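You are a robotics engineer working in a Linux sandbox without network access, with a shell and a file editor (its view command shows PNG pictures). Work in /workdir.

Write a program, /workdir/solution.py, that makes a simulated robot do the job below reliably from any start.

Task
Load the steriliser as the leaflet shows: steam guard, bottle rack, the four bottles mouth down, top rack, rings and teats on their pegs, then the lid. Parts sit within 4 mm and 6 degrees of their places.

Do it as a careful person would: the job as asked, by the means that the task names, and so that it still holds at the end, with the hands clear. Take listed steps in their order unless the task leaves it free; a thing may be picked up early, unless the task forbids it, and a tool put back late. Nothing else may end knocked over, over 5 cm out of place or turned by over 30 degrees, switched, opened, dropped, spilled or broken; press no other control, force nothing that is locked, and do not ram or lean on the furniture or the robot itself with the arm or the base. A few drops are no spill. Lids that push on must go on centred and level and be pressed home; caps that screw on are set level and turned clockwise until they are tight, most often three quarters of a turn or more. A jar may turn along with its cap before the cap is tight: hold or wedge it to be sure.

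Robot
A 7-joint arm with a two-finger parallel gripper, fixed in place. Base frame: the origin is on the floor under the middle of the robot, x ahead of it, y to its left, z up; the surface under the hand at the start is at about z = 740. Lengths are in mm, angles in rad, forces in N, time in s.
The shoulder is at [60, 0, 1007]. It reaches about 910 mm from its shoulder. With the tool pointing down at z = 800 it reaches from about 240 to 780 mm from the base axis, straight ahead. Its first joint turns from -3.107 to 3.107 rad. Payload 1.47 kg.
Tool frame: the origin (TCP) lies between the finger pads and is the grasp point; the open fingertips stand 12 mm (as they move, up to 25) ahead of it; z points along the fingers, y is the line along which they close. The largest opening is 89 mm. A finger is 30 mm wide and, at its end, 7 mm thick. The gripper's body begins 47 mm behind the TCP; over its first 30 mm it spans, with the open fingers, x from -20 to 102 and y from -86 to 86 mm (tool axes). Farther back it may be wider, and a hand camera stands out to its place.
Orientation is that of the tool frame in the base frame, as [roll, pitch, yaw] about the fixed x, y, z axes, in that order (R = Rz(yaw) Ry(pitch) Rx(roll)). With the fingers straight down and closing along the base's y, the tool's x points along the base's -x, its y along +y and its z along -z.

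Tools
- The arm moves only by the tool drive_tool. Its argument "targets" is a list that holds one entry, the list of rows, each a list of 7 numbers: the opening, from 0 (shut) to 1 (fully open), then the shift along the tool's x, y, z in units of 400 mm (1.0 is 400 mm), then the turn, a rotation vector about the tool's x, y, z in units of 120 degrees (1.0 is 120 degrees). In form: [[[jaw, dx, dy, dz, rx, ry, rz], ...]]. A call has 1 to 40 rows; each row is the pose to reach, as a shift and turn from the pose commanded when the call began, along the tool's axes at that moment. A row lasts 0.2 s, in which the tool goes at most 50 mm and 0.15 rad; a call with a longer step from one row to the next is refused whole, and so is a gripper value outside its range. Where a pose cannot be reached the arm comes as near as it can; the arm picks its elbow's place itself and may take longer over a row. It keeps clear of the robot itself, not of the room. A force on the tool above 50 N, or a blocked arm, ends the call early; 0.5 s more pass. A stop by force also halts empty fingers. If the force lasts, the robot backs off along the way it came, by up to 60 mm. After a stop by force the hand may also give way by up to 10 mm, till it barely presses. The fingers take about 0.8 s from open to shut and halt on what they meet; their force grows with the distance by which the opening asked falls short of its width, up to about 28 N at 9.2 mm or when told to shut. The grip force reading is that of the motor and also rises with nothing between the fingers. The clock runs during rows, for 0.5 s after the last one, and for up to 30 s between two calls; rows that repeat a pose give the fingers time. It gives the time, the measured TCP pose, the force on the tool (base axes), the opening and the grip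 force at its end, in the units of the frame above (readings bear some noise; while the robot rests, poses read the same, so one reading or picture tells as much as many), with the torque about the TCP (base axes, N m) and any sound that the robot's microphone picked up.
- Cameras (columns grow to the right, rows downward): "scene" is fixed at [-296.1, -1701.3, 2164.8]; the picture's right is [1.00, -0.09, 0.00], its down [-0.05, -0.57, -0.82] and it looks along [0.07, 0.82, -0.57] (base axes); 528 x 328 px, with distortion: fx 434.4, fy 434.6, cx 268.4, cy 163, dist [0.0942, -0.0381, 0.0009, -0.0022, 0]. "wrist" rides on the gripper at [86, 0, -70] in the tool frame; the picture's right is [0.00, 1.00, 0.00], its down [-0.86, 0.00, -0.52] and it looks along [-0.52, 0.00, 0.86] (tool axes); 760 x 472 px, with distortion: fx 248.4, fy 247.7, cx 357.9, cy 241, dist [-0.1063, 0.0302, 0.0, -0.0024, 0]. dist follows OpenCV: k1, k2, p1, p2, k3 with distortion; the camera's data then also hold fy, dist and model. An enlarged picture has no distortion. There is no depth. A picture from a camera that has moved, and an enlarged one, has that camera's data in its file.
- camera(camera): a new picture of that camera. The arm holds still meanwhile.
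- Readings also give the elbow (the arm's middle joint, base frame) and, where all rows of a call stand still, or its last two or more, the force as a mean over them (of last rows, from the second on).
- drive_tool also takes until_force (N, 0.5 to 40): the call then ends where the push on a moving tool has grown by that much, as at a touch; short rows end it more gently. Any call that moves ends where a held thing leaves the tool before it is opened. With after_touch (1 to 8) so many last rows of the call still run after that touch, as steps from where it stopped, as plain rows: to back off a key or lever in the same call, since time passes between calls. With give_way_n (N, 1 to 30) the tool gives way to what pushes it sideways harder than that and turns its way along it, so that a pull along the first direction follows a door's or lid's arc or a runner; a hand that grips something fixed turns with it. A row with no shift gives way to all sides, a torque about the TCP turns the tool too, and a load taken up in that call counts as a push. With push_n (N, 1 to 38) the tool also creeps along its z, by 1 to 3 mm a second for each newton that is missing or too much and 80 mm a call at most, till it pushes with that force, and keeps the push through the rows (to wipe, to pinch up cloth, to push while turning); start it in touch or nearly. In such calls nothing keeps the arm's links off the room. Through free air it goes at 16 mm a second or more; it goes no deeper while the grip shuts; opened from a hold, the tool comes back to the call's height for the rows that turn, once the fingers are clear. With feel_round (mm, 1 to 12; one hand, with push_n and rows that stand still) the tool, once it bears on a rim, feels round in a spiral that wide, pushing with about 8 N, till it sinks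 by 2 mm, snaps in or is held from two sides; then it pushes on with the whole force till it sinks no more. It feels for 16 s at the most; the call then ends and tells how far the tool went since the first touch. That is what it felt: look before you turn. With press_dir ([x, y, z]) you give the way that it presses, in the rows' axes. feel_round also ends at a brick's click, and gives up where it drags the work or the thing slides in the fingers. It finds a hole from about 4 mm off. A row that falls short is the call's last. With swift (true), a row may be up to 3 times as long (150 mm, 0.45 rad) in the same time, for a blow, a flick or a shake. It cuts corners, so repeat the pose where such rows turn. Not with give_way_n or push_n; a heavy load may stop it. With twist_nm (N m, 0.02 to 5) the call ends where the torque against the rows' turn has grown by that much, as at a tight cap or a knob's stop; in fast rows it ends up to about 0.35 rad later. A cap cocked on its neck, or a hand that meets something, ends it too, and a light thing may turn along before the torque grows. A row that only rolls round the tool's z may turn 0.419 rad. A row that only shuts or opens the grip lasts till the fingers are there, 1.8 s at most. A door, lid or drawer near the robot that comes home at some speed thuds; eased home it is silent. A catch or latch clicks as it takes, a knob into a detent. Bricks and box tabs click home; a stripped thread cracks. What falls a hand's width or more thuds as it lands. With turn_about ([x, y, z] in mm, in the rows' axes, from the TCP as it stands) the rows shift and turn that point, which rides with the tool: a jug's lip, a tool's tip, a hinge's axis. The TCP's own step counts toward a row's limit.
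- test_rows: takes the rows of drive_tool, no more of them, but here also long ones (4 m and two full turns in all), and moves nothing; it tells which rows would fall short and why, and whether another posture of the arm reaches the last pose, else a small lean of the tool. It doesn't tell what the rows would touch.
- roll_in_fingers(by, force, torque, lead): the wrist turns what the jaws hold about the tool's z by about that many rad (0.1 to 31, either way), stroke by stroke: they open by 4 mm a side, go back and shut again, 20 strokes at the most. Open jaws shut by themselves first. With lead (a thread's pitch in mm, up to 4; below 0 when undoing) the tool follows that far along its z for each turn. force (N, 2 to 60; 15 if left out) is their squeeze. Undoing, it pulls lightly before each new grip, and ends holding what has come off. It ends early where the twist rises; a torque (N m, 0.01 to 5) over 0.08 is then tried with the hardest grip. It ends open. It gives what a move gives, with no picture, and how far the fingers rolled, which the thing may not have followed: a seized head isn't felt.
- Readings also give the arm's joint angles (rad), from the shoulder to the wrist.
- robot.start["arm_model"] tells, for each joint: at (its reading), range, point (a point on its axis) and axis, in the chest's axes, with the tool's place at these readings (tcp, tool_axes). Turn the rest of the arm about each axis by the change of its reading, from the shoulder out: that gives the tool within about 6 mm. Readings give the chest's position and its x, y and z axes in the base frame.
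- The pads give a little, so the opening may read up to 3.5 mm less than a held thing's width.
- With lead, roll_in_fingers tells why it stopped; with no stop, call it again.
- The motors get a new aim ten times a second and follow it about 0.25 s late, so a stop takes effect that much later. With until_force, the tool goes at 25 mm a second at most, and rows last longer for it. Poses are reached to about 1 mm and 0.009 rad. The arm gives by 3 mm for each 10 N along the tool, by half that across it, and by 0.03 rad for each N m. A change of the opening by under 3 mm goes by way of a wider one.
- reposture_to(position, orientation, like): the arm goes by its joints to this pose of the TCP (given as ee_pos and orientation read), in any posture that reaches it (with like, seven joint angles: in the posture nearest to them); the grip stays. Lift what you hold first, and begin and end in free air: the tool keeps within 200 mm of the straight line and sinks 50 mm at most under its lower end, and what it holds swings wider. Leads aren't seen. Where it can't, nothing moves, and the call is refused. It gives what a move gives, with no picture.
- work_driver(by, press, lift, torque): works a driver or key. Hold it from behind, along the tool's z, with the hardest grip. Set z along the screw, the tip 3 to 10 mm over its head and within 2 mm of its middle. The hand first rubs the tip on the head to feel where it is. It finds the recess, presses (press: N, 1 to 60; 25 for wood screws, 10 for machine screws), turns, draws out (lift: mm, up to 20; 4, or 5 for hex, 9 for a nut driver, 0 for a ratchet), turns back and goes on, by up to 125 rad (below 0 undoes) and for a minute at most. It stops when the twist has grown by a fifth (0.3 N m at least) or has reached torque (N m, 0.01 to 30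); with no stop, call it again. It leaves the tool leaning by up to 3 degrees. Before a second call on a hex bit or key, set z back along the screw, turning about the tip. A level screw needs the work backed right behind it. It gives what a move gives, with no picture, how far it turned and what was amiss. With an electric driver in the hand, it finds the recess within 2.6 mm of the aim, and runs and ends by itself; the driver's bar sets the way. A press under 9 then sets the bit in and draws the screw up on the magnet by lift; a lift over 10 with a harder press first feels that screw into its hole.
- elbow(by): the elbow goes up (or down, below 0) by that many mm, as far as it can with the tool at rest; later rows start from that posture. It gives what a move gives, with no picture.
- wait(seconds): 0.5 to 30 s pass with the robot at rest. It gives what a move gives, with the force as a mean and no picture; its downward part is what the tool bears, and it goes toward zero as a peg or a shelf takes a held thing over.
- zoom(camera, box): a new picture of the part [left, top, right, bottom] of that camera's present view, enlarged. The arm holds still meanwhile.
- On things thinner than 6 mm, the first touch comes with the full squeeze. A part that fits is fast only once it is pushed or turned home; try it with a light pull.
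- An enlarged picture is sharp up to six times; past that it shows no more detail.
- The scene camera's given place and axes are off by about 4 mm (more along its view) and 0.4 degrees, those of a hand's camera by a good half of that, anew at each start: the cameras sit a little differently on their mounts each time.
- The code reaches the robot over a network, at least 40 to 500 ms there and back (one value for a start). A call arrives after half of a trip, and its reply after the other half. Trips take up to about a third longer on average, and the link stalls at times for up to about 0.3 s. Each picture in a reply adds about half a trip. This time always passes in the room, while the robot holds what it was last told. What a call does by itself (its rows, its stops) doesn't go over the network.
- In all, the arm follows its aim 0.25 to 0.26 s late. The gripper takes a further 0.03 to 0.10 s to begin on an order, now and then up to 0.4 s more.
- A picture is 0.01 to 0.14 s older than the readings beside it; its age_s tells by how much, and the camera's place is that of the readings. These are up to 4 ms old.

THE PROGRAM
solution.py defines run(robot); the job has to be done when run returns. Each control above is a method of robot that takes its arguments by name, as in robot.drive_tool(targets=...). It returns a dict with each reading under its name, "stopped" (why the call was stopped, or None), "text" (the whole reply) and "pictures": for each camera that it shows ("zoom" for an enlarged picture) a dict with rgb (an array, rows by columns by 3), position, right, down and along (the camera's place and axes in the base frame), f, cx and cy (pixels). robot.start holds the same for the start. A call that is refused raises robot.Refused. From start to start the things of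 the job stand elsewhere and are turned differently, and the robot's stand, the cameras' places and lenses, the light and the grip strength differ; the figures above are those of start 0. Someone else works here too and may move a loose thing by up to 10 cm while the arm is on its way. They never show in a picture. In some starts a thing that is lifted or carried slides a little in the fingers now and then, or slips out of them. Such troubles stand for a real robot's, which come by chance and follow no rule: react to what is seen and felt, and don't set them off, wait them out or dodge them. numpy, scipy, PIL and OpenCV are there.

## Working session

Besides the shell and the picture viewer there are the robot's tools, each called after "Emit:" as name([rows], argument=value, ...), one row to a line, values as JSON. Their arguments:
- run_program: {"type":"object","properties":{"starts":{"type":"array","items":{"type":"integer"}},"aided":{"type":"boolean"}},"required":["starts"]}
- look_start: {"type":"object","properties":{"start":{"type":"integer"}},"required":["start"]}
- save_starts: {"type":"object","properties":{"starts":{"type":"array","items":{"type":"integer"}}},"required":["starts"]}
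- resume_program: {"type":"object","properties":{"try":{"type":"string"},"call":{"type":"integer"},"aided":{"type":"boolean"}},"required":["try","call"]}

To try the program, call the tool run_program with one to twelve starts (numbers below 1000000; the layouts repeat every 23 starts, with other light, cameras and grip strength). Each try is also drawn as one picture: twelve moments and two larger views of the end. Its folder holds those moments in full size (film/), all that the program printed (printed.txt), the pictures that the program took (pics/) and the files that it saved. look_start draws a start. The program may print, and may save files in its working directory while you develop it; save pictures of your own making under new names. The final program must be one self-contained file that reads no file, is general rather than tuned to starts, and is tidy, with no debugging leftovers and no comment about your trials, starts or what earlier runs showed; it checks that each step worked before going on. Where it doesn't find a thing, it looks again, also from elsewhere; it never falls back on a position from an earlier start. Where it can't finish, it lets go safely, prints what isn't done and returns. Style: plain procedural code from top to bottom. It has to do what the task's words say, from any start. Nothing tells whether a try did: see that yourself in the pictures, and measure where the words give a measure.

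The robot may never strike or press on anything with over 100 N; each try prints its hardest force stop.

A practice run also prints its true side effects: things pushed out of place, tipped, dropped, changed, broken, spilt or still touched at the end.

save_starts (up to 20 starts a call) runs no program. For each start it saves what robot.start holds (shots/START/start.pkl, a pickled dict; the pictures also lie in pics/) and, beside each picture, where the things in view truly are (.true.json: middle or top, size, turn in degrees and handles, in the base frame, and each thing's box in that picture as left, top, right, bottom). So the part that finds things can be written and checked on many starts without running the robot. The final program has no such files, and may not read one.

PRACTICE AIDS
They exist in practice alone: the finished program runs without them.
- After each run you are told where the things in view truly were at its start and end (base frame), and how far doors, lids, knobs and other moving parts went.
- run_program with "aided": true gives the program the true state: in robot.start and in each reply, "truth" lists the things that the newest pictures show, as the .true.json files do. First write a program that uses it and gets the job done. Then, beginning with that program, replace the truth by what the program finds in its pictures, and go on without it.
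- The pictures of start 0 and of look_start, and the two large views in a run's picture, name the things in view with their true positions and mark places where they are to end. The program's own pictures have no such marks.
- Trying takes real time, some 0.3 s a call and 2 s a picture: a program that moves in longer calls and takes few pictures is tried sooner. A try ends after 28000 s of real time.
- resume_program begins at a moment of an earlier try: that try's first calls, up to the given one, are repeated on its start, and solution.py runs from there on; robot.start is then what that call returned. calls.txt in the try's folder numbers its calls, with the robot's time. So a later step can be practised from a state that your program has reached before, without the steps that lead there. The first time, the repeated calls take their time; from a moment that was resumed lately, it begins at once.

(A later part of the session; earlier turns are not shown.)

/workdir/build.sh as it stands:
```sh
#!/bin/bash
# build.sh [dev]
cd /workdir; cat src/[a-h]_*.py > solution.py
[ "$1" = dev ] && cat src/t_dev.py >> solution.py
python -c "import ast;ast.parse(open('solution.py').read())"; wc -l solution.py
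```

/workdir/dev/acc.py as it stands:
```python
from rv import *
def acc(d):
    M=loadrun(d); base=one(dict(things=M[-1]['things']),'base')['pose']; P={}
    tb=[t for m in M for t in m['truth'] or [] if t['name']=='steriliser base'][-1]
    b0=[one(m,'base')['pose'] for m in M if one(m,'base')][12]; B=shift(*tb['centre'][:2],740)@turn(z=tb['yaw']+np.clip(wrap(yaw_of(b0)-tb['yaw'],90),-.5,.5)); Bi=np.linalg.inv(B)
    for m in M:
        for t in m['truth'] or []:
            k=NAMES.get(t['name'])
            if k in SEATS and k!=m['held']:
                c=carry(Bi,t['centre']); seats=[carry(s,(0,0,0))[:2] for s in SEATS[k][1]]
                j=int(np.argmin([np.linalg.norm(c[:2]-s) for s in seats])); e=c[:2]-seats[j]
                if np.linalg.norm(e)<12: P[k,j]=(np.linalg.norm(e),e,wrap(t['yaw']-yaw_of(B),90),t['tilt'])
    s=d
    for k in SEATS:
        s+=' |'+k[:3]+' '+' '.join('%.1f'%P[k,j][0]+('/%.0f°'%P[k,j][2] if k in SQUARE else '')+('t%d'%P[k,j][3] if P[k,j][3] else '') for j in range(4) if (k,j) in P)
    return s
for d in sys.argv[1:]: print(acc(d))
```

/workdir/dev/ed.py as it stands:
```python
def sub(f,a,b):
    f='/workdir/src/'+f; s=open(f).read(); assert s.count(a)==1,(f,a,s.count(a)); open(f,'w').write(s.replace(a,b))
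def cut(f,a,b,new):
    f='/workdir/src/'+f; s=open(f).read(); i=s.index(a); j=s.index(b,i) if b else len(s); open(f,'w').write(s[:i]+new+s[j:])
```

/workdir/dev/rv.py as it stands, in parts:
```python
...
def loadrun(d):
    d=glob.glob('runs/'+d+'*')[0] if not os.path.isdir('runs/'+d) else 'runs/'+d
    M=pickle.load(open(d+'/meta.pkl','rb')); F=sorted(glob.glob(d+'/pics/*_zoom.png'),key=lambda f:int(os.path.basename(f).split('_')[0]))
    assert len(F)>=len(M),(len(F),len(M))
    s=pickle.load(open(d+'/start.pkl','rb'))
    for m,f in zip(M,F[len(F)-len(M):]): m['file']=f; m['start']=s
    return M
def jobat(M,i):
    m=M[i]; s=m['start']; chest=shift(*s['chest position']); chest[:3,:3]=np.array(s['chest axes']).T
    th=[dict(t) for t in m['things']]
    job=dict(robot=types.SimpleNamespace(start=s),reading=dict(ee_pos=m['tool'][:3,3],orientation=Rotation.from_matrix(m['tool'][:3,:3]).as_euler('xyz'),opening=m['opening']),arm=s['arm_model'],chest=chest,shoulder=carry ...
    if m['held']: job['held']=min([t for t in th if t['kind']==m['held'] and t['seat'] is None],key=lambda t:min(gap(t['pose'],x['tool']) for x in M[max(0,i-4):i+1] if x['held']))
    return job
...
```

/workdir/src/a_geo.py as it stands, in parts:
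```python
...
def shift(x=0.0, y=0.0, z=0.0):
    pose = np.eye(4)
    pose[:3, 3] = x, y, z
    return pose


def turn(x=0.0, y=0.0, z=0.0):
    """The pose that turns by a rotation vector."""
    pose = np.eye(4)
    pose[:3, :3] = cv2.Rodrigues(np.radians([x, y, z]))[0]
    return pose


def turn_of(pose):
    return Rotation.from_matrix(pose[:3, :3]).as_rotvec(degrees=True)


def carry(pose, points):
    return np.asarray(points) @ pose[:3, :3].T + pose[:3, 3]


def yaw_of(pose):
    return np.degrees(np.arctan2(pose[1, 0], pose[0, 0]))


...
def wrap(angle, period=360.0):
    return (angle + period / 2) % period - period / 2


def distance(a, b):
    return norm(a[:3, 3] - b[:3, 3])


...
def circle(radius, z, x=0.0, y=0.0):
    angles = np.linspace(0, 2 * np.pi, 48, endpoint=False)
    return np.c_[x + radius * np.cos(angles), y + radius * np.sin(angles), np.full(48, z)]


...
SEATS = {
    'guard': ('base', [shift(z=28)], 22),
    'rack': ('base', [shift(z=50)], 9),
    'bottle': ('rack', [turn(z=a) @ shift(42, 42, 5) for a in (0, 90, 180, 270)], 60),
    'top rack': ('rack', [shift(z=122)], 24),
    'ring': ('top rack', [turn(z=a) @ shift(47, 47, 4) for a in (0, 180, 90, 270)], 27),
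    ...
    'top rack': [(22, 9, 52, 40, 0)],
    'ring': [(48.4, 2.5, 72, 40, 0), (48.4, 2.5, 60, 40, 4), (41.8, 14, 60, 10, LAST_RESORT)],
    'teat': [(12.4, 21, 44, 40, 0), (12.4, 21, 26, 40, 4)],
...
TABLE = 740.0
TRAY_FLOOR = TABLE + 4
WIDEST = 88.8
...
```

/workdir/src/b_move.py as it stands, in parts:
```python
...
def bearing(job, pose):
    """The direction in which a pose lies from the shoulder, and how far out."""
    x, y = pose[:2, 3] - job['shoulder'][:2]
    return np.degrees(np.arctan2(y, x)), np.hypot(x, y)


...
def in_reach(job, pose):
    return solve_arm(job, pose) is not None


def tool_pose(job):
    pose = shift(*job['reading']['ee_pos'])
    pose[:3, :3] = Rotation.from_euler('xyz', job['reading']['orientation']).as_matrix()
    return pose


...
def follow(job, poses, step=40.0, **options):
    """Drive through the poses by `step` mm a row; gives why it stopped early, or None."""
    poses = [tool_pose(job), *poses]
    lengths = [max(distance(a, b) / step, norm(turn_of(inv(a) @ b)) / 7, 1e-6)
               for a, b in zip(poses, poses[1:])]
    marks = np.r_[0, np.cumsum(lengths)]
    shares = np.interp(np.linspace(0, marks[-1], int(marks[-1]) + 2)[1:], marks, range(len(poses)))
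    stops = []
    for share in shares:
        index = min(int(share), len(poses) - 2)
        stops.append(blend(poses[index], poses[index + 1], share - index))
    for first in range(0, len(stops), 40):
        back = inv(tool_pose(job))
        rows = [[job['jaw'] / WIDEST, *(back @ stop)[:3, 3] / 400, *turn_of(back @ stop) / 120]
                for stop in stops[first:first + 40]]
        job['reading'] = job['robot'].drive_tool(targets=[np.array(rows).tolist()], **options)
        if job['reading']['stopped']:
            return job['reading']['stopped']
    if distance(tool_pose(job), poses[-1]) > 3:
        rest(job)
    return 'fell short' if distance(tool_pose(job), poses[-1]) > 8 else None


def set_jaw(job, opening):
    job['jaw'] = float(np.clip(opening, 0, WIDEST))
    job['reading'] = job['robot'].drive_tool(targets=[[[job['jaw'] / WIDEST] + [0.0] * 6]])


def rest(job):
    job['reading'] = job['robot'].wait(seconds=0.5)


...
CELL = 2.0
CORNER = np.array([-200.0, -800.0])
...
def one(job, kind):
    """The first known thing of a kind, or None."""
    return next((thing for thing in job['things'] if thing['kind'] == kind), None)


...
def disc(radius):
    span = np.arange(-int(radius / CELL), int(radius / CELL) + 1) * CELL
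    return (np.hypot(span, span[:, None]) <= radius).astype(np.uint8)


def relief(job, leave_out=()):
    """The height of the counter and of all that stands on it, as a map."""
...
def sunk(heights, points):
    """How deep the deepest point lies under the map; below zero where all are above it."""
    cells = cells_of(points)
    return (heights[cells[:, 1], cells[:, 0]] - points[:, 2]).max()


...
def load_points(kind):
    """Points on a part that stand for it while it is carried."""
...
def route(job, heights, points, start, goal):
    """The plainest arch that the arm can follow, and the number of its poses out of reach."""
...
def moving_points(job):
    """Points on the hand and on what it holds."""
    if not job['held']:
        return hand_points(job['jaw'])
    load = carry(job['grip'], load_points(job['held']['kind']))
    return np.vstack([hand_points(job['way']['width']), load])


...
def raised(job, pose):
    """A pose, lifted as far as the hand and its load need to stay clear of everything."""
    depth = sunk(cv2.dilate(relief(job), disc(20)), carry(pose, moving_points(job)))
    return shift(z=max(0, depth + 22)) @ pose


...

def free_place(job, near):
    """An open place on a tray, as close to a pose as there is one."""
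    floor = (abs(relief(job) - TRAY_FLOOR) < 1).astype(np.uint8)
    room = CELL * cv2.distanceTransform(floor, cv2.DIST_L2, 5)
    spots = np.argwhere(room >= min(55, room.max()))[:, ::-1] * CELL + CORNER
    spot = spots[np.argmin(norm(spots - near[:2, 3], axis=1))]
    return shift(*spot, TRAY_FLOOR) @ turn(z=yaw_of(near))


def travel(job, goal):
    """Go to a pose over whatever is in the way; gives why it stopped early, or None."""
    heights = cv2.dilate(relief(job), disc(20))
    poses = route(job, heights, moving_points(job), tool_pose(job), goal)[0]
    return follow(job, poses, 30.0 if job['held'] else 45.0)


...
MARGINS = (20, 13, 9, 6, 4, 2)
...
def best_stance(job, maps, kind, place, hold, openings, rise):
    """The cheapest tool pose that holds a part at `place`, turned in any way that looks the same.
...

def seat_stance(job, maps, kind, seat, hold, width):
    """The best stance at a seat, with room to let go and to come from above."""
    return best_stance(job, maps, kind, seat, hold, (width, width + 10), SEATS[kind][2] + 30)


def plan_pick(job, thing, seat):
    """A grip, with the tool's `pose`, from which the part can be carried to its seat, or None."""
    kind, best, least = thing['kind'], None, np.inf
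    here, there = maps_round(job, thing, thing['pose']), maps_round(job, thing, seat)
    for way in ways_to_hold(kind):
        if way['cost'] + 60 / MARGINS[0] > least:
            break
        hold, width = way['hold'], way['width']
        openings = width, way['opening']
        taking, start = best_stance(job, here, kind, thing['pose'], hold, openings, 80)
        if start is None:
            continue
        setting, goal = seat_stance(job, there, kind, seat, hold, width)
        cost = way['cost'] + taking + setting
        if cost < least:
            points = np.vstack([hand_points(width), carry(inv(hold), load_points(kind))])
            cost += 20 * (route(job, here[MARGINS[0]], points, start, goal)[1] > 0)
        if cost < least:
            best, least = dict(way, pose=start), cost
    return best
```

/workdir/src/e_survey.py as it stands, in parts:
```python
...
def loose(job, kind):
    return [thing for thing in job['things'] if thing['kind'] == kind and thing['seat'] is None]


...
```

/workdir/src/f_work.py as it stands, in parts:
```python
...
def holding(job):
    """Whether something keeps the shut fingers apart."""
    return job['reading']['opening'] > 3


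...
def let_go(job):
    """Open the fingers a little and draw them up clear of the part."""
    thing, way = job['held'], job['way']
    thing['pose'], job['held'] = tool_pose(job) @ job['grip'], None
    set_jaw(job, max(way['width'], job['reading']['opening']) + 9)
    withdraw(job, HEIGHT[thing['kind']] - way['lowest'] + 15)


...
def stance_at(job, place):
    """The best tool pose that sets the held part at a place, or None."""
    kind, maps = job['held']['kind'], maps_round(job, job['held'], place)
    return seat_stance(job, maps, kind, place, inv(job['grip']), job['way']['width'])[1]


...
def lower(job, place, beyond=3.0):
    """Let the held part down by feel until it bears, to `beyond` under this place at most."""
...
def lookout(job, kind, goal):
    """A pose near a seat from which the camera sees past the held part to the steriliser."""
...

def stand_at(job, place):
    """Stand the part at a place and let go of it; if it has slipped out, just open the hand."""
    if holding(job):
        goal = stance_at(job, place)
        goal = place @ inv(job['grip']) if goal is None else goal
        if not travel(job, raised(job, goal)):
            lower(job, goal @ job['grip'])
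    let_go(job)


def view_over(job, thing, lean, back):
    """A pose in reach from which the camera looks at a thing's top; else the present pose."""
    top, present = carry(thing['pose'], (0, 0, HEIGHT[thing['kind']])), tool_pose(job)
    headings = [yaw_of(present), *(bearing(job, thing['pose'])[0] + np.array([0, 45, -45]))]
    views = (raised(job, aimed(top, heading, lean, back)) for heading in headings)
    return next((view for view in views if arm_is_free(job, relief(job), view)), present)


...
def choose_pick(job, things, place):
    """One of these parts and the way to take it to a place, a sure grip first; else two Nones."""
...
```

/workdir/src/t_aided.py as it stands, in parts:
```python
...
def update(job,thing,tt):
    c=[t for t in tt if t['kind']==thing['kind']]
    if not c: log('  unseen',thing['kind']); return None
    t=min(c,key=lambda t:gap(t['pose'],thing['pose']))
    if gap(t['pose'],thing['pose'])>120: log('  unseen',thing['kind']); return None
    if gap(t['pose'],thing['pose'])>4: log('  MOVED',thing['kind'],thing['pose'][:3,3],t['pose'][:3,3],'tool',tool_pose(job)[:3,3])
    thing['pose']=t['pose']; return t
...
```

```bash
cd /workdir; cp -r src src_bak_021; cd dev; python - <<'E'
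from ed import *
cut('b_move.py',"    for first in range(0, len(stops), 40):","def set_jaw",'''    for first in range(0, len(stops), 40):
        back, leg = inv(tool_pose(job)), stops[first:first + 40]
        rows = [[job['jaw'] / WIDEST, *(back @ stop)[:3, 3] / 400, *turn_of(back @ stop) / 120]
                for stop in leg]
        job['reading'] = job['robot'].drive_tool(targets=[np.array(rows).tolist()], **options)
        if job['reading']['stopped']:
            return job['reading']['stopped']
        if distance(tool_pose(job), leg[-1]) > 3:
            rest(job)
        if distance(tool_pose(job), leg[-1]) > 8:
            return 'fell short'
    return None


''')
cut('b_move.py',"def seat_stance","def plan_pick",'''def seat_stance(job, maps, kind, seat, hold, width):
    """The best stance at a seat, with room to let go and to come over what stands next to it."""
    rise = max(SEATS[kind][2], sunk(maps[MARGINS[0]], carry(seat, circle(55, 0)))) + 30
    return best_stance(job, maps, kind, seat, hold, (width, width + 10), rise)


''')
cut('b_move.py',"def free_place","def travel",'''def free_place(job, near):
    """An open place on a tray for the held part, as close to a pose as there is one."""
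    floor = (abs(relief(job) - TRAY_FLOOR) < 1).astype(np.uint8)
    room = CELL * cv2.distanceTransform(floor, cv2.DIST_L2, 5)
    wanted = norm(load_points(job['held']['kind'])[:, :2], axis=1).max() + 30
    spots = np.argwhere(room >= min(wanted, room.max()))[:, ::-1] * CELL + CORNER
    spot = spots[np.argmin(norm(spots - near[:2, 3], axis=1))]
    return shift(*spot, TRAY_FLOOR) @ turn(z=yaw_of(near))


''')
cut('f_work.py',"def stand_at","def view_over",'''def set_down(job, place):
    """Carry the held part to a place and lower it; False if it does not come to stand there."""
    goal = stance_at(job, place)
    goal = place @ inv(job['grip']) if goal is None else goal
    return not travel(job, raised(job, goal)) and lower(job, goal @ job['grip']) < 15


def stand_at(job, place):
    """Stand the part at a place, else at a free one, else on what lies below it, and let go."""
    done = not holding(job) or set_down(job, place)
    done = done or not holding(job) or set_down(job, free_place(job, place))
    if not done and holding(job):
        part = tool_pose(job) @ job['grip']
        lower(job, shift(z=TABLE - part[2, 3]) @ part)
    let_go(job)


''')
sub('a_geo.py',"[(48.4, 2.5, 72, 40, 0), (48.4, 2.5, 60, 40, 4),","[(48.4, 1.5, 72, 40, 0), (48.4, 1.5, 60, 40, 4),")
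E
cd ..; ./build.sh dev; cat dev/vis.py | head -20
cat > dev/plan2.py <<'E'
from rv import *
import time
# offline: plan all the picks of a surveyed layout; report stances and unreachable arches
for d in sys.argv[1:]:
    M=loadrun(d); i=next(k for k,m in enumerate(M) if m['tag']=='look_at'); job=jobat(M,i); job['jaw']=WIDEST; job['calibrated']=True
    out=[]; t0=time.time()
    for kind,(on,seats,entry) in SEATS.items():
        for seat in seats:
            place=one(job,on)['pose']@seat
            th,way=choose_pick(job,loose(job,kind),place)
            if th is None: out.append(kind+':NONE'); break
            T=way['pose']; job.update(held=th,way=way,grip=inv(T)@th['pose'])
            job['reading']=dict(ee_pos=(shift(z=30)@T)[:3,3],orientation=Rotation.from_matrix(T[:3,:3]).as_euler('xyz'))
            G=stance_at(job,place)
            if G is None: out.append(kind+':NOSEAT'); job['held']=None; th['pose']=place; th['seat']=seat; continue
            L=lookout(job,kind,G) if kind!='lid' else shift(z=entry+12)@G
            R=route(job,cv2.dilate(relief(job),disc(20)),moving_points(job),tool_pose(job),L)[0]; bad=sum(not in_reach(job,p) for p in R)
            if kind in('bottle','lid') or bad or way['cost']>=100: out.append('%s:%.0f/%.0f>%.0f%s%s'%(kind[:2],np.degrees(np.arcsin(T[2,0])),wrap(yaw_of(T)-bearing(job,T)[0]),wrap(yaw_of(G)-bearing(job,G)[0]),'!'*bad,'LR' if way['cost']>=100 else ''))
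            job['held']=None; th['pose']=G@job['grip']; th['seat']=seat
    print(d,int(d.split('start')[1])%23,'out %.0f'%bearing(job,one(job,'base')['pose'])[1],' '.join(out),'%.0fs'%(time.time()-t0),flush=True)
E
export OMP_NUM_THREADS=1
(python dev/plan2.py 025_start104 019_start58 016_start35 015_start46 015_start47 015_start48 015_start26 015_start27 015_start28 015_start29 015_start30 015_start31 015_start32 > /tmp/p1.txt 2>&1 &
python dev/plan2.py 014_start33 015_start34 016_start36 016_start60 016_start61 016_start62 016_start63 016_start64 016_start65 016_start66 015_start44 014_start22 > /tmp/p2.txt 2>&1; wait); cat /tmp/p1.txt /tmp/p2.txt
```

```text
1376 solution.py
from data import *
import types
S=types.ModuleType('S')
exec(compile(''.join(open('src/'+f).read() for f in sorted(os.listdir('src')) if f[0] in 'abcdefg'),'core','exec'),S.__dict__)
globals().update({k:v for k,v in S.__dict__.items() if not k.startswith('__')})
def tthings(tr):
    out=[]
    for t in tr or []:
        if t['name'] in NAMES:
            k=NAMES[t['name']]; c=t['centre']
            out.append(dict(kind=k,pose=shift(c[0],c[1],t['foot_top_z'][0])@turn(z=t['yaw']),tilt=t['tilt'],centre=np.array(c)))
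    return out
def mkjob(n,wide):
    s=pickle.load(open(f'shots/{n}/start.pkl','rb')); chest=shift(*s['chest position']); chest[:3,:3]=np.array(s['chest axes']).T
    job=dict(robot=types.SimpleNamespace(start=s),reading=s,arm=s['arm_model'],chest=chest,shoulder=carry(chest,s['arm_model']['point'][0]),jaw=WIDEST,held=None,grip=None,things=[],skew=np.eye(4),table=740.)
    job['mount']=np.linalg.inv(tool_pose(job))@view_of(s['pictures']['wrist']); job['mounts']=[job['mount']]
    w=wide[450:465,300:420].reshape(-1,3).mean(0); job['cast']=(w/w[1]).astype(np.float32)
    return job
def pic8(job,m): return make_picture(job,dict(m['pic'],rgb=rgb(m)),m['tool'],m['opening'])
def draw(job,pic,kind,pose,hidden=(),gain=1.5,im=None):
025_start104 12 out 628 bo:0/1>-19 bo:0/-2>50 bo:10/2>-17 bo:30/1>30 li:20/-7>28 48s
019_start58 12 out 628 bo:10/1>-18 bo:0/1>50 bo:30/0>-35 bo:10/-2>0 ri:0/-54>2LR li:20/-7>28 51s
016_start35 12 out 628 bo:10/1>6 bo:30/1>-25 bo:10/2>50 bo:10/-2>-5 li:20/-7>28 26s
015_start46 0 out 505 bo:0/-1>1 bo:0/2>-33 bo:0/0>24 bo:0/-11>-57 li:40/-23>10 21s
015_start47 1 out 621 bo:10/3>3 bo:0/-2>-16 bo:0/2>40 bo:10/1>-43 li:40/-13>25 26s
015_start48 2 out 497 bo:0/2>-2 bo:0/-2>-23 bo:0/-2>35 bo:0/2>-48 li:20/-12>19 22s
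015_start26 3 out 414 bo:20/-3>6 bo:0/2>-41 bo:0/0>31 bo:10/2>-56 li:20/-39>-21 25s
015_start27 4 out 545 bo:30/2>-108 bo:10/-1>-11 bo:0/-0>52 bo:0/-2>-33 li:20/-4>35 37s
015_start28 5 out 602 bo:0/-0>-34 bo:10/0>19 bo:0/-2>-39 bo:0/-32>16 li:40/-18>2 36s
015_start29 6 out 551 bo:30/-1>-94 bo:10/0>-23 bo:0/-22>47 bo:10/-2>-7 ri:0/33>41LR li:30/-9>25 54s
015_start30 7 out 421 bo:0/-1>-0 bo:0/3>-35 bo:0/2>30 bo:40/2>82 li:10/-35>-22 37s
015_start31 8 out 560 bo:0/-1>-43 bo:0/1>19 bo:0/-1>-32 bo:30/0>-93 li:30/-12>5 52s
015_start32 9 out 376 bo:0/2>-47 bo:0/0>20 bo:0/2>-24 bo:20/-2>2 li:0/-38>-26 31s
014_start33 10 out 534 bo:0/-3>2 bo:0/-3>-24 bo:10/2>40 bo:0/0>-44 ri:0/46>-1LR li:20/-31>-6 43s
015_start34 11 out 431 bo:0/-2>-2 bo:0/4>-29 bo:0/1>43 bo:0/1>-52 li:10/-42>-10 32s
016_start36 13 out 587 bo:20/-1>6 bo:0/-0>-39 bo:0/1>23 bo:30/14>74 li:30/-9>9 26s
016_start60 14 out 547 bo:0/2>2 bo:0/-0>-37 bo:0/-19>32! bo:0/-2>-62 li:30/-39>-19 22s
016_start61 15 out 492 bo:0/2>1 bo:10/3>-31 bo:10/-1>40 bo:0/-2>-44 li:20/-42>-7 22s
016_start62 16 out 517 bo:30/-1>-110 bo:10/-1>-41 bo:0/-2>22 bo:20/-0>-29 ri:0/-75>-2LR li:20/-40>-23 28s
016_start63 17 out 487 bo:0/-0>1 bo:0/-2>-46 bo:0/1>17 bo:0/-0>-63 li:40/-24>3 20s
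016_start64 18 out 515 bo:10/0>-44 bo:0/-1>25 bo:10/-3>-26 bo:0/2>26 li:20/-40>-20 24s
016_start65 19 out 452 bo:0/1>12 bo:0/0>-5 bo:0/-2>60 bo:10/-57>-33 li:20/-38>11 17s
016_start66 20 out 517 bo:0/-2>-2 bo:0/3>-36 bo:0/2>21 bo:0/1>-12 li:40/41>-24 23s
015_start44 21 out 455 bo:0/-14>0 bo:0/-1>-40 bo:0/3>24 bo:0/3>-57 li:20/-22>9 30s
014_start22 22 out 525 bo:0/-2>8 bo:0/-1>-9 bo:40/-0>55 bo:10/-2>5 li:20/-29>7 49s
```

Emit:
run_program(starts=[104,109,127,129,121,131], aided=true)

```text
start 104: the program ran to its end; ended at 984 s after 623 calls; force stops 0; side effects: none; picture: runs/026_start104/film.png
truly, at the start (base frame, mm): steriliser base middle [683.0, 77.0, 769.0], turned -85.0 degrees; steam guard middle [635.0, 306.0, 753.0], turned -147.0 degrees; bottle rack middle [468.0, 287.0, 817.0], turned -90.0 degrees; top rack middle [468.0, 463.0, 761.0], turned -90.0 degrees; steriliser lid middle [653.0, 450.0, 848.0], turned -90.0 degrees; washed bottle middle [431.0, 15.0, 796.0], turned -170.0 degrees; washed ring middle [382.0, -216.0, 750.0], turned -18.0 degrees; washed teat middle [544.0, -428.0, 758.0], turned 72.0 degrees; washed bottle middle [514.0, -109.0, 800.0], turned 25.0 degrees; washed ring middle [502.0, 135.0, 750.0], turned -108.0 degrees; washed teat middle [369.0, -72.0, 758.0], turned -154.0 degrees; washed bottle middle [631.0, -440.0, 796.0], turned 160.0 degrees; washed ring middle [708.0, -74.0, 750.0], turned 23.0 degrees; washed teat middle [444.0, -201.0, 762.0], turned 32.0 degrees; washed bottle middle [792.0, -335.0, 796.0], turned 180.0 degrees; washed ring middle [722.0, -194.0, 750.0], turned 132.0 degrees
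truly, at the end (base frame, mm): steriliser base middle [683.0, 77.0, 769.0], turned -85.0 degrees; bottle rack middle [682.0, 78.0, 863.0], turned -85.0 degrees; top rack middle [682.0, 79.0, 929.0], turned -175.0 degrees; steriliser lid middle [684.0, 77.0, 894.0], turned -85.0 degrees; washed bottle middle [643.0, 34.0, 851.0], turned -123.0 degrees; washed ring middle [639.0, 29.0, 926.0], turned -49.0 degrees; washed teat middle [677.0, 134.0, 934.0], turned 123.0 degrees; washed bottle middle [637.0, 117.0, 851.0], turned 37.0 degrees; washed ring middle [631.0, 122.0, 926.0], turned -114.0 degrees; washed teat middle [736.0, 83.0, 934.0], turned -83.0 degrees; washed bottle middle [727.0, 40.0, 851.0], turned -171.0 degrees; washed ring middle [733.0, 35.0, 926.0], turned 40.0 degrees; washed teat middle [628.0, 74.0, 934.0], turned 67.0 degrees; washed ring middle [725.0, 131.0, 926.0], turned 137.0 degrees; washed teat middle [688.0, 24.0, 934.0], turned -80.0 degrees

start 109: the program ran to its end; ended at 1216 s after 840 calls; force stops 0; side effects: none; picture: runs/026_start109/film.png
truly, at the start (base frame, mm): steriliser base middle [465.0, 269.0, 769.0], turned -83.0 degrees; steam guard middle [564.0, 493.0, 753.0], turned -93.0 degrees; bottle rack middle [368.0, 487.0, 817.0], turned -90.0 degrees; top rack middle [368.0, 663.0, 761.0], turned -90.0 degrees; steriliser lid middle [553.0, 650.0, 848.0], turned -90.0 degrees; washed bottle middle [298.0, -4.0, 796.0], turned 102.0 degrees; washed ring middle [626.0, 6.0, 750.0], turned 76.0 degrees; washed teat middle [632.0, 116.0, 758.0], turned 134.0 degrees; washed bottle middle [622.0, 188.0, 796.0], turned 168.0 degrees; washed ring middle [660.0, -258.0, 750.0], turned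 -67.0 degrees; washed teat middle [322.0, 249.0, 758.0], turned -7.0 degrees; washed bottle middle [269.0, 92.0, 796.0], turned 42.0 degrees; washed ring middle [410.0, -134.0, 754.0], turned -4.0 degrees; washed teat middle [670.0, -125.0, 758.0], turned -58.0 degrees; washed bottle middle [415.0, -299.0, 796.0], turned 112.0 degrees; washed ring middle [436.0, 11.0, 754.0], turned 172.0 degrees
truly, at the end (base frame, mm): steriliser base middle [465.0, 269.0, 769.0], turned -83.0 degrees; bottle rack middle [465.0, 269.0, 863.0], turned -173.0 degrees; top rack middle [465.0, 269.0, 929.0], turned -173.0 degrees; steriliser lid middle [553.0, 650.0, 848.0], turned -90.0 degrees; washed bottle middle [419.0, 305.0, 851.0], turned 97.0 degrees; washed ring middle [412.0, 310.0, 926.0], turned 47.0 degrees; washed teat middle [518.0, 275.0, 934.0], turned -177.0 degrees; washed bottle middle [427.0, 223.0, 851.0], turned -158.0 degrees; washed ring middle [424.0, 216.0, 926.0], turned 7.0 degrees; washed teat middle [458.0, 324.0, 934.0], turned -7.0 degrees; washed bottle middle [511.0, 231.0, 851.0], turned 19.0 degrees; washed ring middle [517.0, 227.0, 926.0], turned 127.0 degrees; washed teat middle [655.0, -170.0, 750.0], turned 21.0 degrees; washed bottle middle [501.0, 316.0, 851.0], turned -157.0 degrees; washed ring middle [505.0, 321.0, 926.0], turned 143.0 degrees; washed teat middle [471.0, 214.0, 934.0], turned 26.0 degrees
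Not done: teat (3 of 4 loaded)
Not done: lid (0 of 1 loaded)

start 127: the program ran to its end; ended at 980 s after 658 calls; force stops 0; side effects: none; picture: runs/026_start127/film.png
truly, at the start (base frame, mm): steriliser base middle [683.0, 77.0, 769.0], turned -85.0 degrees; steam guard middle [635.0, 306.0, 753.0], turned -147.0 degrees; bottle rack middle [468.0, 287.0, 817.0], turned -90.0 degrees; top rack middle [468.0, 463.0, 761.0], turned -90.0 degrees; steriliser lid middle [653.0, 450.0, 848.0], turned -90.0 degrees; washed bottle middle [431.0, 15.0, 796.0], turned -170.0 degrees; washed ring middle [382.0, -216.0, 750.0], turned -18.0 degrees; washed bottle middle [514.0, -109.0, 800.0], turned 25.0 degrees; washed ring middle [502.0, 135.0, 750.0], turned -108.0 degrees; washed teat middle [369.0, -72.0, 758.0], turned -154.0 degrees; washed bottle middle [631.0, -440.0, 796.0], turned 160.0 degrees; washed ring middle [708.0, -74.0, 750.0], turned 23.0 degrees; washed teat middle [444.0, -201.0, 762.0], turned 32.0 degrees; washed bottle middle [792.0, -335.0, 796.0], turned 180.0 degrees; washed ring middle [722.0, -194.0, 750.0], turned 132.0 degrees; rack tray middle [565.0, 375.0, 746.0], turned -90.0 degrees
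truly, at the end (base frame, mm): steriliser base middle [683.0, 77.0, 769.0], turned -85.0 degrees; bottle rack middle [682.0, 77.0, 863.0], turned -86.0 degrees; top rack middle [682.0, 77.0, 929.0], turned -175.0 degrees; steriliser lid middle [684.0, 76.0, 894.0], turned -85.0 degrees; washed ring middle [732.0, 34.0, 926.0], turned -49.0 degrees; washed teat middle [688.0, 21.0, 934.0], turned 117.0 degrees; washed bottle middle [637.0, 115.0, 851.0], turned 36.0 degrees; washed ring middle [639.0, 26.0, 926.0], turned -84.0 degrees; washed teat middle [678.0, 131.0, 934.0], turned -129.0 degrees; washed bottle middle [643.0, 32.0, 851.0], turned -112.0 degrees; washed ring middle [725.0, 127.0, 926.0], turned -44.0 degrees; washed teat middle [628.0, 72.0, 934.0], turned 67.0 degrees; washed bottle middle [726.0, 38.0, 851.0], turned -80.0 degrees; washed ring middle [633.0, 120.0, 926.0], turned 178.0 degrees; washed teat middle [737.0, 82.0, 934.0], turned -20.0 degrees

start 129: the program ran to its end; ended at 949 s after 691 calls; force stops 0; side effects: none; picture: runs/026_start129/film.png
truly, at the start (base frame, mm): steriliser base middle [573.0, 188.0, 769.0], turned -89.0 degrees; steam guard middle [582.0, 346.0, 753.0], turned 151.0 degrees; bottle rack middle [449.0, 386.0, 817.0], turned -90.0 degrees; top rack middle [449.0, 562.0, 761.0], turned -90.0 degrees; steriliser lid middle [632.0, 508.0, 848.0], turned -177.0 degrees; washed bottle middle [411.0, 234.0, 796.0], turned -149.0 degrees; washed ring middle [621.0, -363.0, 750.0], turned -172.0 degrees; washed teat middle [714.0, 41.0, 758.0], turned 167.0 degrees; washed bottle middle [734.0, -129.0, 796.0], turned 21.0 degrees; washed ring middle [537.0, -244.0, 754.0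], turned 116.0 degrees; washed teat middle [371.0, 27.0, 758.0], turned 170.0 degrees; washed bottle middle [713.0, -45.0, 796.0], turned 92.0 degrees; washed ring middle [470.0, -8.0, 754.0], turned 108.0 degrees; washed teat middle [415.0, 100.0, 758.0], turned 110.0 degrees; washed bottle middle [585.0, 1.0, 800.0], turned -120.0 degrees; washed ring middle [478.0, -382.0, 750.0], turned -18.0 degrees
truly, at the end (base frame, mm): steriliser base middle [573.0, 188.0, 769.0], turned -89.0 degrees; bottle rack middle [574.0, 188.0, 863.0], turned -89.0 degrees; top rack middle [574.0, 188.0, 929.0], turned -180.0 degrees; steriliser lid middle [575.0, 188.0, 894.0], turned -179.0 degrees; washed bottle middle [533.0, 229.0, 851.0], turned 170.0 degrees; washed ring middle [527.0, 141.0, 926.0], turned 176.0 degrees; washed teat middle [521.0, 188.0, 934.0], turned 150.0 degrees; washed bottle middle [534.0, 146.0, 851.0], turned 94.0 degrees; washed ring middle [622.0, 141.0, 926.0], turned -118.0 degrees; washed teat middle [631.0, 188.0, 934.0], turned -117.0 degrees; washed bottle middle [617.0, 146.0, 851.0], turned 57.0 degrees; washed ring middle [527.0, 236.0, 926.0], turned 36.0 degrees; washed teat middle [575.0, 133.0, 934.0], turned 105.0 degrees; washed ring middle [622.0, 236.0, 926.0], turned -18.0 degrees; washed teat middle [574.0, 244.0, 934.0], turned 35.0 degrees

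start 121: the program ran to its end; ended at 994 s after 638 calls; force stops 0; side effects: none; picture: runs/026_start121/film.png
truly, at the start (base frame, mm): steriliser base middle [379.0, 450.0, 769.0], turned -131.0 degrees; steam guard middle [303.0, 676.0, 753.0], turned 133.0 degrees; bottle rack middle [128.0, 534.0, 817.0], turned -45.0 degrees; top rack middle [4.0, 658.0, 761.0], turned -45.0 degrees; steriliser lid middle [144.0, 780.0, 848.0], turned -45.0 degrees; washed bottle middle [563.0, 494.0, 796.0], turned 51.0 degrees; washed ring middle [652.0, 367.0, 750.0], turned 85.0 degrees; washed teat middle [164.0, 360.0, 758.0], turned 131.0 degrees; washed bottle middle [296.0, 306.0, 796.0], turned 122.0 degrees; washed ring middle [658.0, 163.0, 754.0], turned -48.0 degrees; washed teat middle [419.0, 303.0, 762.0], turned -127.0 degrees; washed bottle middle [752.0, 145.0, 796.0], turned 166.0 degrees; washed ring middle [673.0, -6.0, 750.0], turned -65.0 degrees; washed teat middle [458.0, 264.0, 762.0], turned 174.0 degrees; washed bottle middle [800.0, 348.0, 796.0], turned 73.0 degrees; washed ring middle [541.0, 338.0, 754.0], turned -46.0 degrees
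truly, at the end (base frame, mm): steriliser base middle [379.0, 450.0, 769.0], turned -131.0 degrees; bottle rack middle [378.0, 450.0, 863.0], turned -41.0 degrees; top rack middle [377.0, 450.0, 929.0], turned -131.0 degrees; steriliser lid middle [380.0, 451.0, 894.0], turned -41.0 degrees; washed bottle middle [438.0, 454.0, 851.0], turned 17.0 degrees; washed ring middle [443.0, 456.0, 926.0], turned 134.0 degrees; washed teat middle [340.0, 408.0, 934.0], turned -168.0 degrees; washed bottle middle [382.0, 392.0, 851.0], turned -177.0 degrees; washed ring middle [382.0, 384.0, 926.0], turned -134.0 degrees; washed teat middle [419.0, 416.0, 934.0], turned -42.0 degrees; washed bottle middle [318.0, 446.0, 851.0], turned -169.0 degrees; washed ring middle [310.0, 445.0, 926.0], turned 20.0 degrees; washed teat middle [336.0, 488.0, 934.0], turned -161.0 degrees; washed ring middle [373.0, 517.0, 926.0], turned -9.0 degrees; washed teat middle [413.0, 492.0, 934.0], turned -30.0 degrees

start 131: the program ran to its end; ended at 885 s after 727 calls; force stops 0; side effects: none; picture: runs/026_start131/film.png
truly, at the start (base frame, mm): steriliser base middle [572.0, 71.0, 769.0], turned 165.0 degrees; steam guard middle [656.0, 253.0, 753.0], turned 57.0 degrees; bottle rack middle [418.0, 287.0, 817.0], turned -90.0 degrees; top rack middle [418.0, 463.0, 761.0], turned -90.0 degrees; steriliser lid middle [603.0, 450.0, 848.0], turned -90.0 degrees; washed bottle middle [717.0, -284.0, 796.0], turned 180.0 degrees; washed ring middle [347.0, 0.0, 750.0], turned 7.0 degrees; washed teat middle [336.0, -114.0, 758.0], turned 75.0 degrees; washed bottle middle [589.0, -217.0, 800.0], turned -115.0 degrees; washed ring middle [599.0, -142.0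, 754.0], turned -166.0 degrees; washed teat middle [677.0, -183.0, 758.0], turned -155.0 degrees; washed bottle middle [412.0, 77.0, 796.0], turned 6.0 degrees; washed ring middle [492.0, -478.0, 750.0], turned 24.0 degrees; washed teat middle [512.0, -244.0, 762.0], turned 92.0 degrees; washed bottle middle [763.0, -395.0, 796.0], turned 87.0 degrees; washed ring middle [406.0, -194.0, 754.0], turned -81.0 degrees
truly, at the end (base frame, mm): steriliser base middle [572.0, 71.0, 769.0], turned 165.0 degrees; bottle rack middle [571.0, 72.0, 863.0], turned -105.0 degrees; top rack middle [571.0, 72.0, 929.0], turned 166.0 degrees; steriliser lid middle [573.0, 72.0, 894.0], turned -105.0 degrees; washed bottle middle [599.0, 21.0, 851.0], turned 171.0 degrees; washed ring middle [537.0, 129.0, 926.0], turned 41.0 degrees; washed teat middle [518.0, 87.0, 934.0], turned 175.0 degrees; washed ring middle [514.0, 38.0, 926.0], turned -78.0 degrees; washed teat middle [625.0, 58.0, 934.0], turned -85.0 degrees; washed ring middle [605.0, 15.0, 926.0], turned 94.0 degrees; washed teat middle [585.0, 126.0, 934.0], turned 132.0 degrees; washed bottle middle [519.0, 42.0, 851.0], turned 156.0 degrees; washed ring middle [627.0, 108.0, 926.0], turned -132.0 degrees; washed teat middle [559.0, 19.0, 934.0], turned 175.0 degrees
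```

```bash
cd /workdir; for r in runs/026_*; do echo == $r; grep "SHORT\|False\|check_seat None\|STOP\|Traceback\|stand_at\|TEXT" $r/log.txt | cut -c1-260; done; python dev/acc.py 026_start104 026_start109 026_start127 026_start129 026_start121 026_start131; cat dev/slides.py
```

```text
== runs/026_start104
 767 #479 p97  TEXT drive_tool , 32.1, 1150.2] out of reach, approached as far as the arm can: row 2 (row 2: the arm is stretched; short by 30.0 mm and 0.0 rad) joints allow a turn about the tool's z of: [3.142, -2.967] chest posit
 771 #480 p97  SHORT [ 736.5   83.1 1130. ] time_s: 771.4 | ee_pos: [735.8, 82.5, 1100.7] | orientation: [3.142, -0.178, 0.12] | wrist_force: [0.1, -0.6, 0.6] | mean force: [0.21, -0.28, 0.09] | moment: [0.0, -0.01, 0.02] | opening: 88.6 | gripper_force: 0.1 |
== runs/026_start109
 471 #315 p64  < take False F [-0.1, -0.2, -0.5] op 72.2
 856 #596 p119 STOP drive_tool stopped in row 7: the held thing left the tool; the commanded pose is now the measured one
 856 #596 p119 TEXT drive_tool  0.0002, -0.0001], [-0.0002, 1.0, -0.0002], [0.0001, 0.0002, 1.0]] stopped in row 7: the held thing left the tool; the commanded pose is now the measured one
 858 #596 p119 < put False F [0.2, 2.4, 1.3] op 0.1
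 858 #596 p119 > stand_at 
 861 #598 p119 < stand_at None F [0.4, -0.6, -0.2] op 20.9
 966 #671 p136 < take False F [0.1, 0.4, 0.0] op 88.5
1017 #706 p146 < take False F [0.4, -0.2, -0.5] op 88.5
1069 #740 p156 < take False F [-0.1, 0.1, -0.2] op 88.5
1117 #774 p166 < take False F [-0.4, -0.2, -0.2] op 88.5
1170 #810 p176 < take False F [-0.5, 0.5, 0.7] op 88.5
== runs/026_start121
== runs/026_start127
 511 #327 p69  TEXT drive_tool , 30.2, 1149.2] out of reach, approached as far as the arm can: row 2 (row 2: the arm is stretched; short by 15.0 mm and 0.0 rad) joints allow a turn about the tool's z of: [2.094, -4.014] chest posit
 516 #328 p69  SHORT [ 731.8   33.9 1130. ] time_s: 515.6 | ee_pos: [731.4, 34.2, 1085.1] | orientation: [-3.14, -0.173, -0.755] | wrist_force: [1.3, -0.4, 0.1] | mean force: [0.02, -0.08, 0.19] | moment: [0.0, 0.02, -0.02] | opening: 88.7 | gripper_force: 0.0
 582 #376 p79  < take False F [0.6, -0.6, 0.4] op 72.1
== runs/026_start129
== runs/026_start131
  41 #26  p5   SHORT [ 673.6   88.6 1130. ] time_s: 40.8 | ee_pos: [669.5, 87.3, 1137.6] | orientation: [-3.14, -0.524, 0.138] | wrist_force: [-0.4, 0.0, 0.4] | mean force: [-0.14, -0.1, 0.04] | moment: [0.01, 0.02, -0.04] | opening: 88.8 | gripper_force: 0.0 
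 599 #480 p87  > stand_at 
 609 #485 p87  < stand_at None F [0.4, -0.4, 0.7] op 50.7
026_start104 |gua 1.0 |rac 1.4/0° |bot 1.9 1.5 1.8 2.9 |top 2.2/0° |rin 1.2 2.4 3.4 3.0 |tea 2.6 2.3 1.6 |lid 1.0/0°
026_start109 |gua 1.4 |rac 0.0/0° |bot 1.1 1.1 1.1 1.1 |top 0.0/0° |rin 0.6 1.1 1.4 1.1 |tea 0.9 1.7 |lid 
026_start127 |gua 1.4 |rac 1.0/-0° |bot 2.2 0.6 1.0 1.4 |top 1.0/0° |rin 1.6 0.6 1.3 0.9 |tea 1.4 1.1 1.1 0.7 |lid 1.4/0°
026_start129 |gua 1.0 |rac 1.0/0° |bot 1.6 1.6 2.6 2.5 |top 1.0/-1° |rin 1.5 2.3 2.6 0.7 |tea 1.3 3.1 3.1 |lid 2.0/0°
026_start121 |gua 1.0 |rac 1.0/-0° |bot 2.1 0.7 2.3 1.9 |top 2.0/-0° |rin 2.2 1.1 2.4 2.7 |tea 3.3 2.5 2.6 |lid 1.4/-0°
026_start131 |gua 1.0 |rac 1.4/0° |bot 1.5 2.9 0.8 2.9 |top 1.4/1° |rin 0.3 4.8 1.7 2.0 |tea 1.8 1.5 2.4 |lid 1.4/0°
from rv import *
for d in sys.argv[1:]:
    M=loadrun(d); s=d[4:]+':'; n=0; i=0
    while i<len(M):
        if M[i]['held'] and not M[i-1]['held']:
            n+=1; k=M[i]['held']; g=M[i]['grip']; j=i; out=[]
            while j<len(M) and M[j]['held']:
                c=carry(M[j]['tool']@g,(0,0,HEIGHT[k]/2)); T=[t for t in M[j]['truth'] or [] if NAMES.get(t['name'])==k]
                if T:
                    t=min(T,key=lambda t:np.linalg.norm(t['centre']-c)); e=np.array(t['centre'])-c
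                    if np.linalg.norm(e)<45: out.append(e[2])
                j+=1
            if out and (min(out)<-2 or j-i<2): s+=' [%d %s %s%s]'%(n,k,' '.join('%.0f'%o for o in out),' LOST' if j-i<2 else '')
            i=j
        else: i+=1
    print(s)
```

```bash
cd /workdir; sed -n '/^ 83[0-9] /,/^ 96[0-9] /p' runs/026_start109/log.txt | cut -c1-200; echo; grep -n -B14 "take False" runs/026_start109/log.txt | head -22 | cut -c1-200; echo; grep -B10 "take False" runs/026_start127/log.txt | cut -c1-200; python dev/slides.py 026_start104 026_start109 026_start127 026_start129 026_start121 026_start131
```

```text
 837 #579 p116   fit teat still_there q0.98 d [-4.1 -1.7  0. ] [0. 0. 0.] true[ 0.7  0.1 -0. ] tilt 0
 840 #582 p117   fit teat still_there q1.00 d [-0.2  0.1 -0.2] [0. 0. 0.] true[ 0.9 -0.   0.2] tilt 0
 849 #590 p118   fit teat still_there q0.94 d [-0.   0.  -0.1] [0. 0. 0.] true[ 0.9 -0.   0.3] tilt 0
 856 #595 p119   fit teat take q0.96 d [-0.2 -0.   0.1] [ 0.1 -0.5  0. ] true[0.6 0.1 0.3] tilt 0
 856 #595 p119 < take True F [0.0, 0.4, -0.3] op 12.0
 856 #595 p119 > put teat[ 668.6 -126.1  764.8]
 856 #596 p119 STOP drive_tool stopped in row 7: the held thing left the tool; the commanded pose is now the measured one
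 856 #596 p119 TEXT drive_tool  0.0002, -0.0001], [-0.0002, 1.0, -0.0002], [0.0001, 0.0002, 1.0]] stopped in row 7: the held thing left the tool; the commanded pose is now the measured one
 858 #596 p119 < put False F [0.2, 2.4, 1.3] op 0.1
 858 #596 p119 > stand_at 
 858 #596 p119 > let_go 
 861 #598 p119 < let_go None F [0.4, -0.6, -0.2] op 20.9
 861 #598 p119 < stand_at None F [0.4, -0.6, -0.2] op 20.9
 861 #598 p119 > take_stock 
 885 #615 p124   fit rack tray review q0.85 d [ 1.2 -0.9  0. ] [ 0.  0. -0.] 
 885 #615 p124   fit draining tray review q0.90 d [ 1.1 -0.   0. ] [ 0.   0.  -0.2] 
 885 #615 p124   fit base review q0.96 d [0.5 2.  0. ] [0.  0.  0.3] 
 906 #629 p128   fit rack tray review q0.81 d [-1.2  0.9  0. ] [ 0.   0.  -0.2] 
 906 #629 p128   fit draining tray review q0.90 d [0. 0. 0.] [ 0.  0. -0.] 
 906 #629 p128   fit leaflet review q0.65 d [-1.6 -1.8  0. ] [0.  0.  0.2] 
 906 #629 p128   fit lid review q0.68 d [0.3 0.9 0. ] [0.  0.  0.1] 
 906 #629 p128   fit teat review q0.00 d [0. 0. 0.] [-0.  0.  0.] 
 906 #629 p128   fit teat review q0.73 d [1.9 1.2 0. ] [0. 0. 0.] 
 906 #629 p128 < take_stock None F [0.6, -0.7, -0.1] op 88.6
 906 #629 p128 > take teat[634.1 118.9 740. ]
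 914 #632 p129   fit teat still_there q1.00 d [-2.7 -3.6 -0.2] [0. 0. 0.] true[0.6 0.7 0.2] tilt 0
 918 #635 p130   fit teat still_there q1.00 d [ 0.  -0.1 -0.1] [0. 0. 0.] true[0.6 0.8 0.3] tilt 0
 926 #643 p131   fit teat still_there q1.00 d [0.2 0.1 0.1] [0. 0. 0.] true[0.4 0.7 0.2] tilt 0
 933 #649 p132   fit teat take q1.00 d [ 0.  -0.   1.5] [0.5 0.9 0. ] true[-0.3  0.6 -1.3] tilt 1
 933 #649 p132 < take True F [0.8, 0.0, 0.4] op 12.3
 933 #649 p132 > put teat[631.9 114.6 765. ]
 938 #652 p133   fit top rack find_stack q0.70 d [ 0.  -0.3  0. ] [ 0.  0. -0.] true[ 0.1  0.7 -0. ] tilt 0
 942 #655 p134   fit teat put q1.00 d [0.  0.1 0.6] [ 0.1  0.3 -0. ] true[-0.3 -0.  -2.2] tilt 1
 947 #660 p134 > lower 
 950 #661 p134 < lower 0.4861231646412989 F [0.4, 0.2, 0.7] op 12.3
 950 #661 p134 < put True F [0.4, 0.2, 0.7] op 12.3
 950 #661 p134 > let_go 
 952 #663 p134 < let_go None F [0.2, -0.3, -0.6] op 21.0
 952 #663 p134 > check_seat teat[518.9 274.5 916.5]
 955 #666 p135   fit teat g q1.00 d [-0.2 -0.2  0. ] [ 0.  0. -0.] true[-0.7  0.7 -0. ] tilt 0
 955 #666 p135   fit teat g q1.00 d [-0.3 -0.3 -0.3] [-0.   0.1 -0. ] true[-0.7  0.8  0.3] tilt 0
 955 #666 p135 < check_seat True F [-0.8, -0.1, -0.3] op 88.5
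 955 #666 p135 > take teat[ 654.3 -175.2  740. ]
 963 #670 p136   fit teat still_there q0.09 d [-4.3 -2.4  0. ] [0. 0. 0.] true[ 5.1  7.6 -8. ] tilt 110

148- 437 #291 p60    fit base find_stack q0.90 d [-1.1  0.4 -0. ] [ 0.  0. -0.] true[ 0.7 -0.   3.9] tilt 0
149- 441 #294 p61    fit top rack put q1.00 d [-0.1 -0.  -3.4] [-0.3  0.3 -0.3] true[-0.2 -0.1  0.6] tilt 0
150- 447 #300 p61  > lower 
151- 452 #302 p61  < lower 0.21205887687710856 F [0.0, -0.3, 0.6] op 21.8
152- 452 #302 p61  < put True F [0.0, -0.3, 0.6] op 21.8
153- 452 #302 p61  > let_go 
154- 455 #304 p61  < let_go None F [-0.5, -0.1, -0.1] op 30.5
155- 455 #304 p61  > check_seat top rack[464.4 268.4 912. ]
156- 458 #307 p62    fit top rack g q1.00 d [ 0.1 -0.1  0. ] [0. 0. 0.] true[0.5 0.7 0.2] tilt 0
157- 458 #307 p62    fit top rack g q1.00 d [ 0.1 -0.1  0. ] [-0.   0.1  0. ] true[0.5 0.7 0.1] tilt 0
158- 458 #307 p62  < check_seat True F [-0.2, 0.4, 0.1] op 88.9
159- 458 #307 p62  > take ring[ 659.9 -256.8  740. ]
160- 466 #311 p63    fit ring still_there q0.92 d [-0.1 -0.8 -0.2] [0. 0. 0.] true[ 0.2 -0.4 -0.3] tilt 0
161- 469 #314 p64    fit ring still_there q0.00 d [0. 0. 0.] [0. 0. 0.] true[-91.8 -30.4  -0.3] tilt 0
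162: 471 #315 p64  < take False F [-0.1, -0.2, -0.5] op 72.2
--
319- 933 #649 p132 > put teat[631.9 114.6 765. ]
320- 938 #652 p133   fit top rack find_stack q0.70 d [ 0.  -0.3  0. ] [ 0.  0. -0.] true[ 0.1  0.7 -0. ] tilt 0
321- 942 #655 p134   fit teat put q1.00 d [0.  0.1 0.6] [ 0.1  0.3 -0. ] true[-0.3 -0.  -2.2] tilt 1
322- 947 #660 p134 > lower 
323- 950 #661 p134 < lower 0.4861231646412989 F [0.4, 0.2, 0.7] op 12.3
324- 950 #661 p134 < put True F [0.4, 0.2, 0.7] op 12.3

 556 #356 p75  > let_go 
 559 #358 p75  < let_go None F [-0.7, 0.0, 0.2] op 57.3
 559 #358 p75  > check_seat ring[632.5 119.4 915.7]
 561 #361 p76    fit ring g q0.98 d [-0.1  0.1  0. ] [0. 0. 0.] true[ 0.6  0.5 -0.2] tilt 0
 561 #361 p76    fit ring g q0.97 d [-0.2 -0.  -0.5] [-0.  -0.5 -0. ] true[0.8 0.6 0.3] tilt 0
 561 #361 p76  < check_seat True F [-0.4, -1.2, -0.3] op 88.8
 561 #361 p76  > take ring[502.8 136.3 740. ]
 568 #364 p77    fit ring still_there q0.99 d [-0.6 -1.2 -0.5] [0. 0. 0.] true[-0.3 -0.   0. ] tilt 0
 572 #367 p78    fit ring still_there q1.00 d [0.  0.  0.1] [0. 0. 0.] true[-0.3 -0.1 -0.1] tilt 0
 580 #375 p79    fit ring still_there q0.06 d [ 0.2  0.6 -0. ] [0. 0. 0.] true[ -8.6 -55.7  -0.1] tilt 0
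 582 #376 p79  < take False F [0.6, -0.6, 0.4] op 72.1
start104:
start109: [6 bottle 0 -6 -6] [7 top rack 1 -4 -3] [14 teat 0 LOST]
start127:
start129:
start121: [7 top rack -0 -3 -3]
start131: [11 ring -0 LOST]
```

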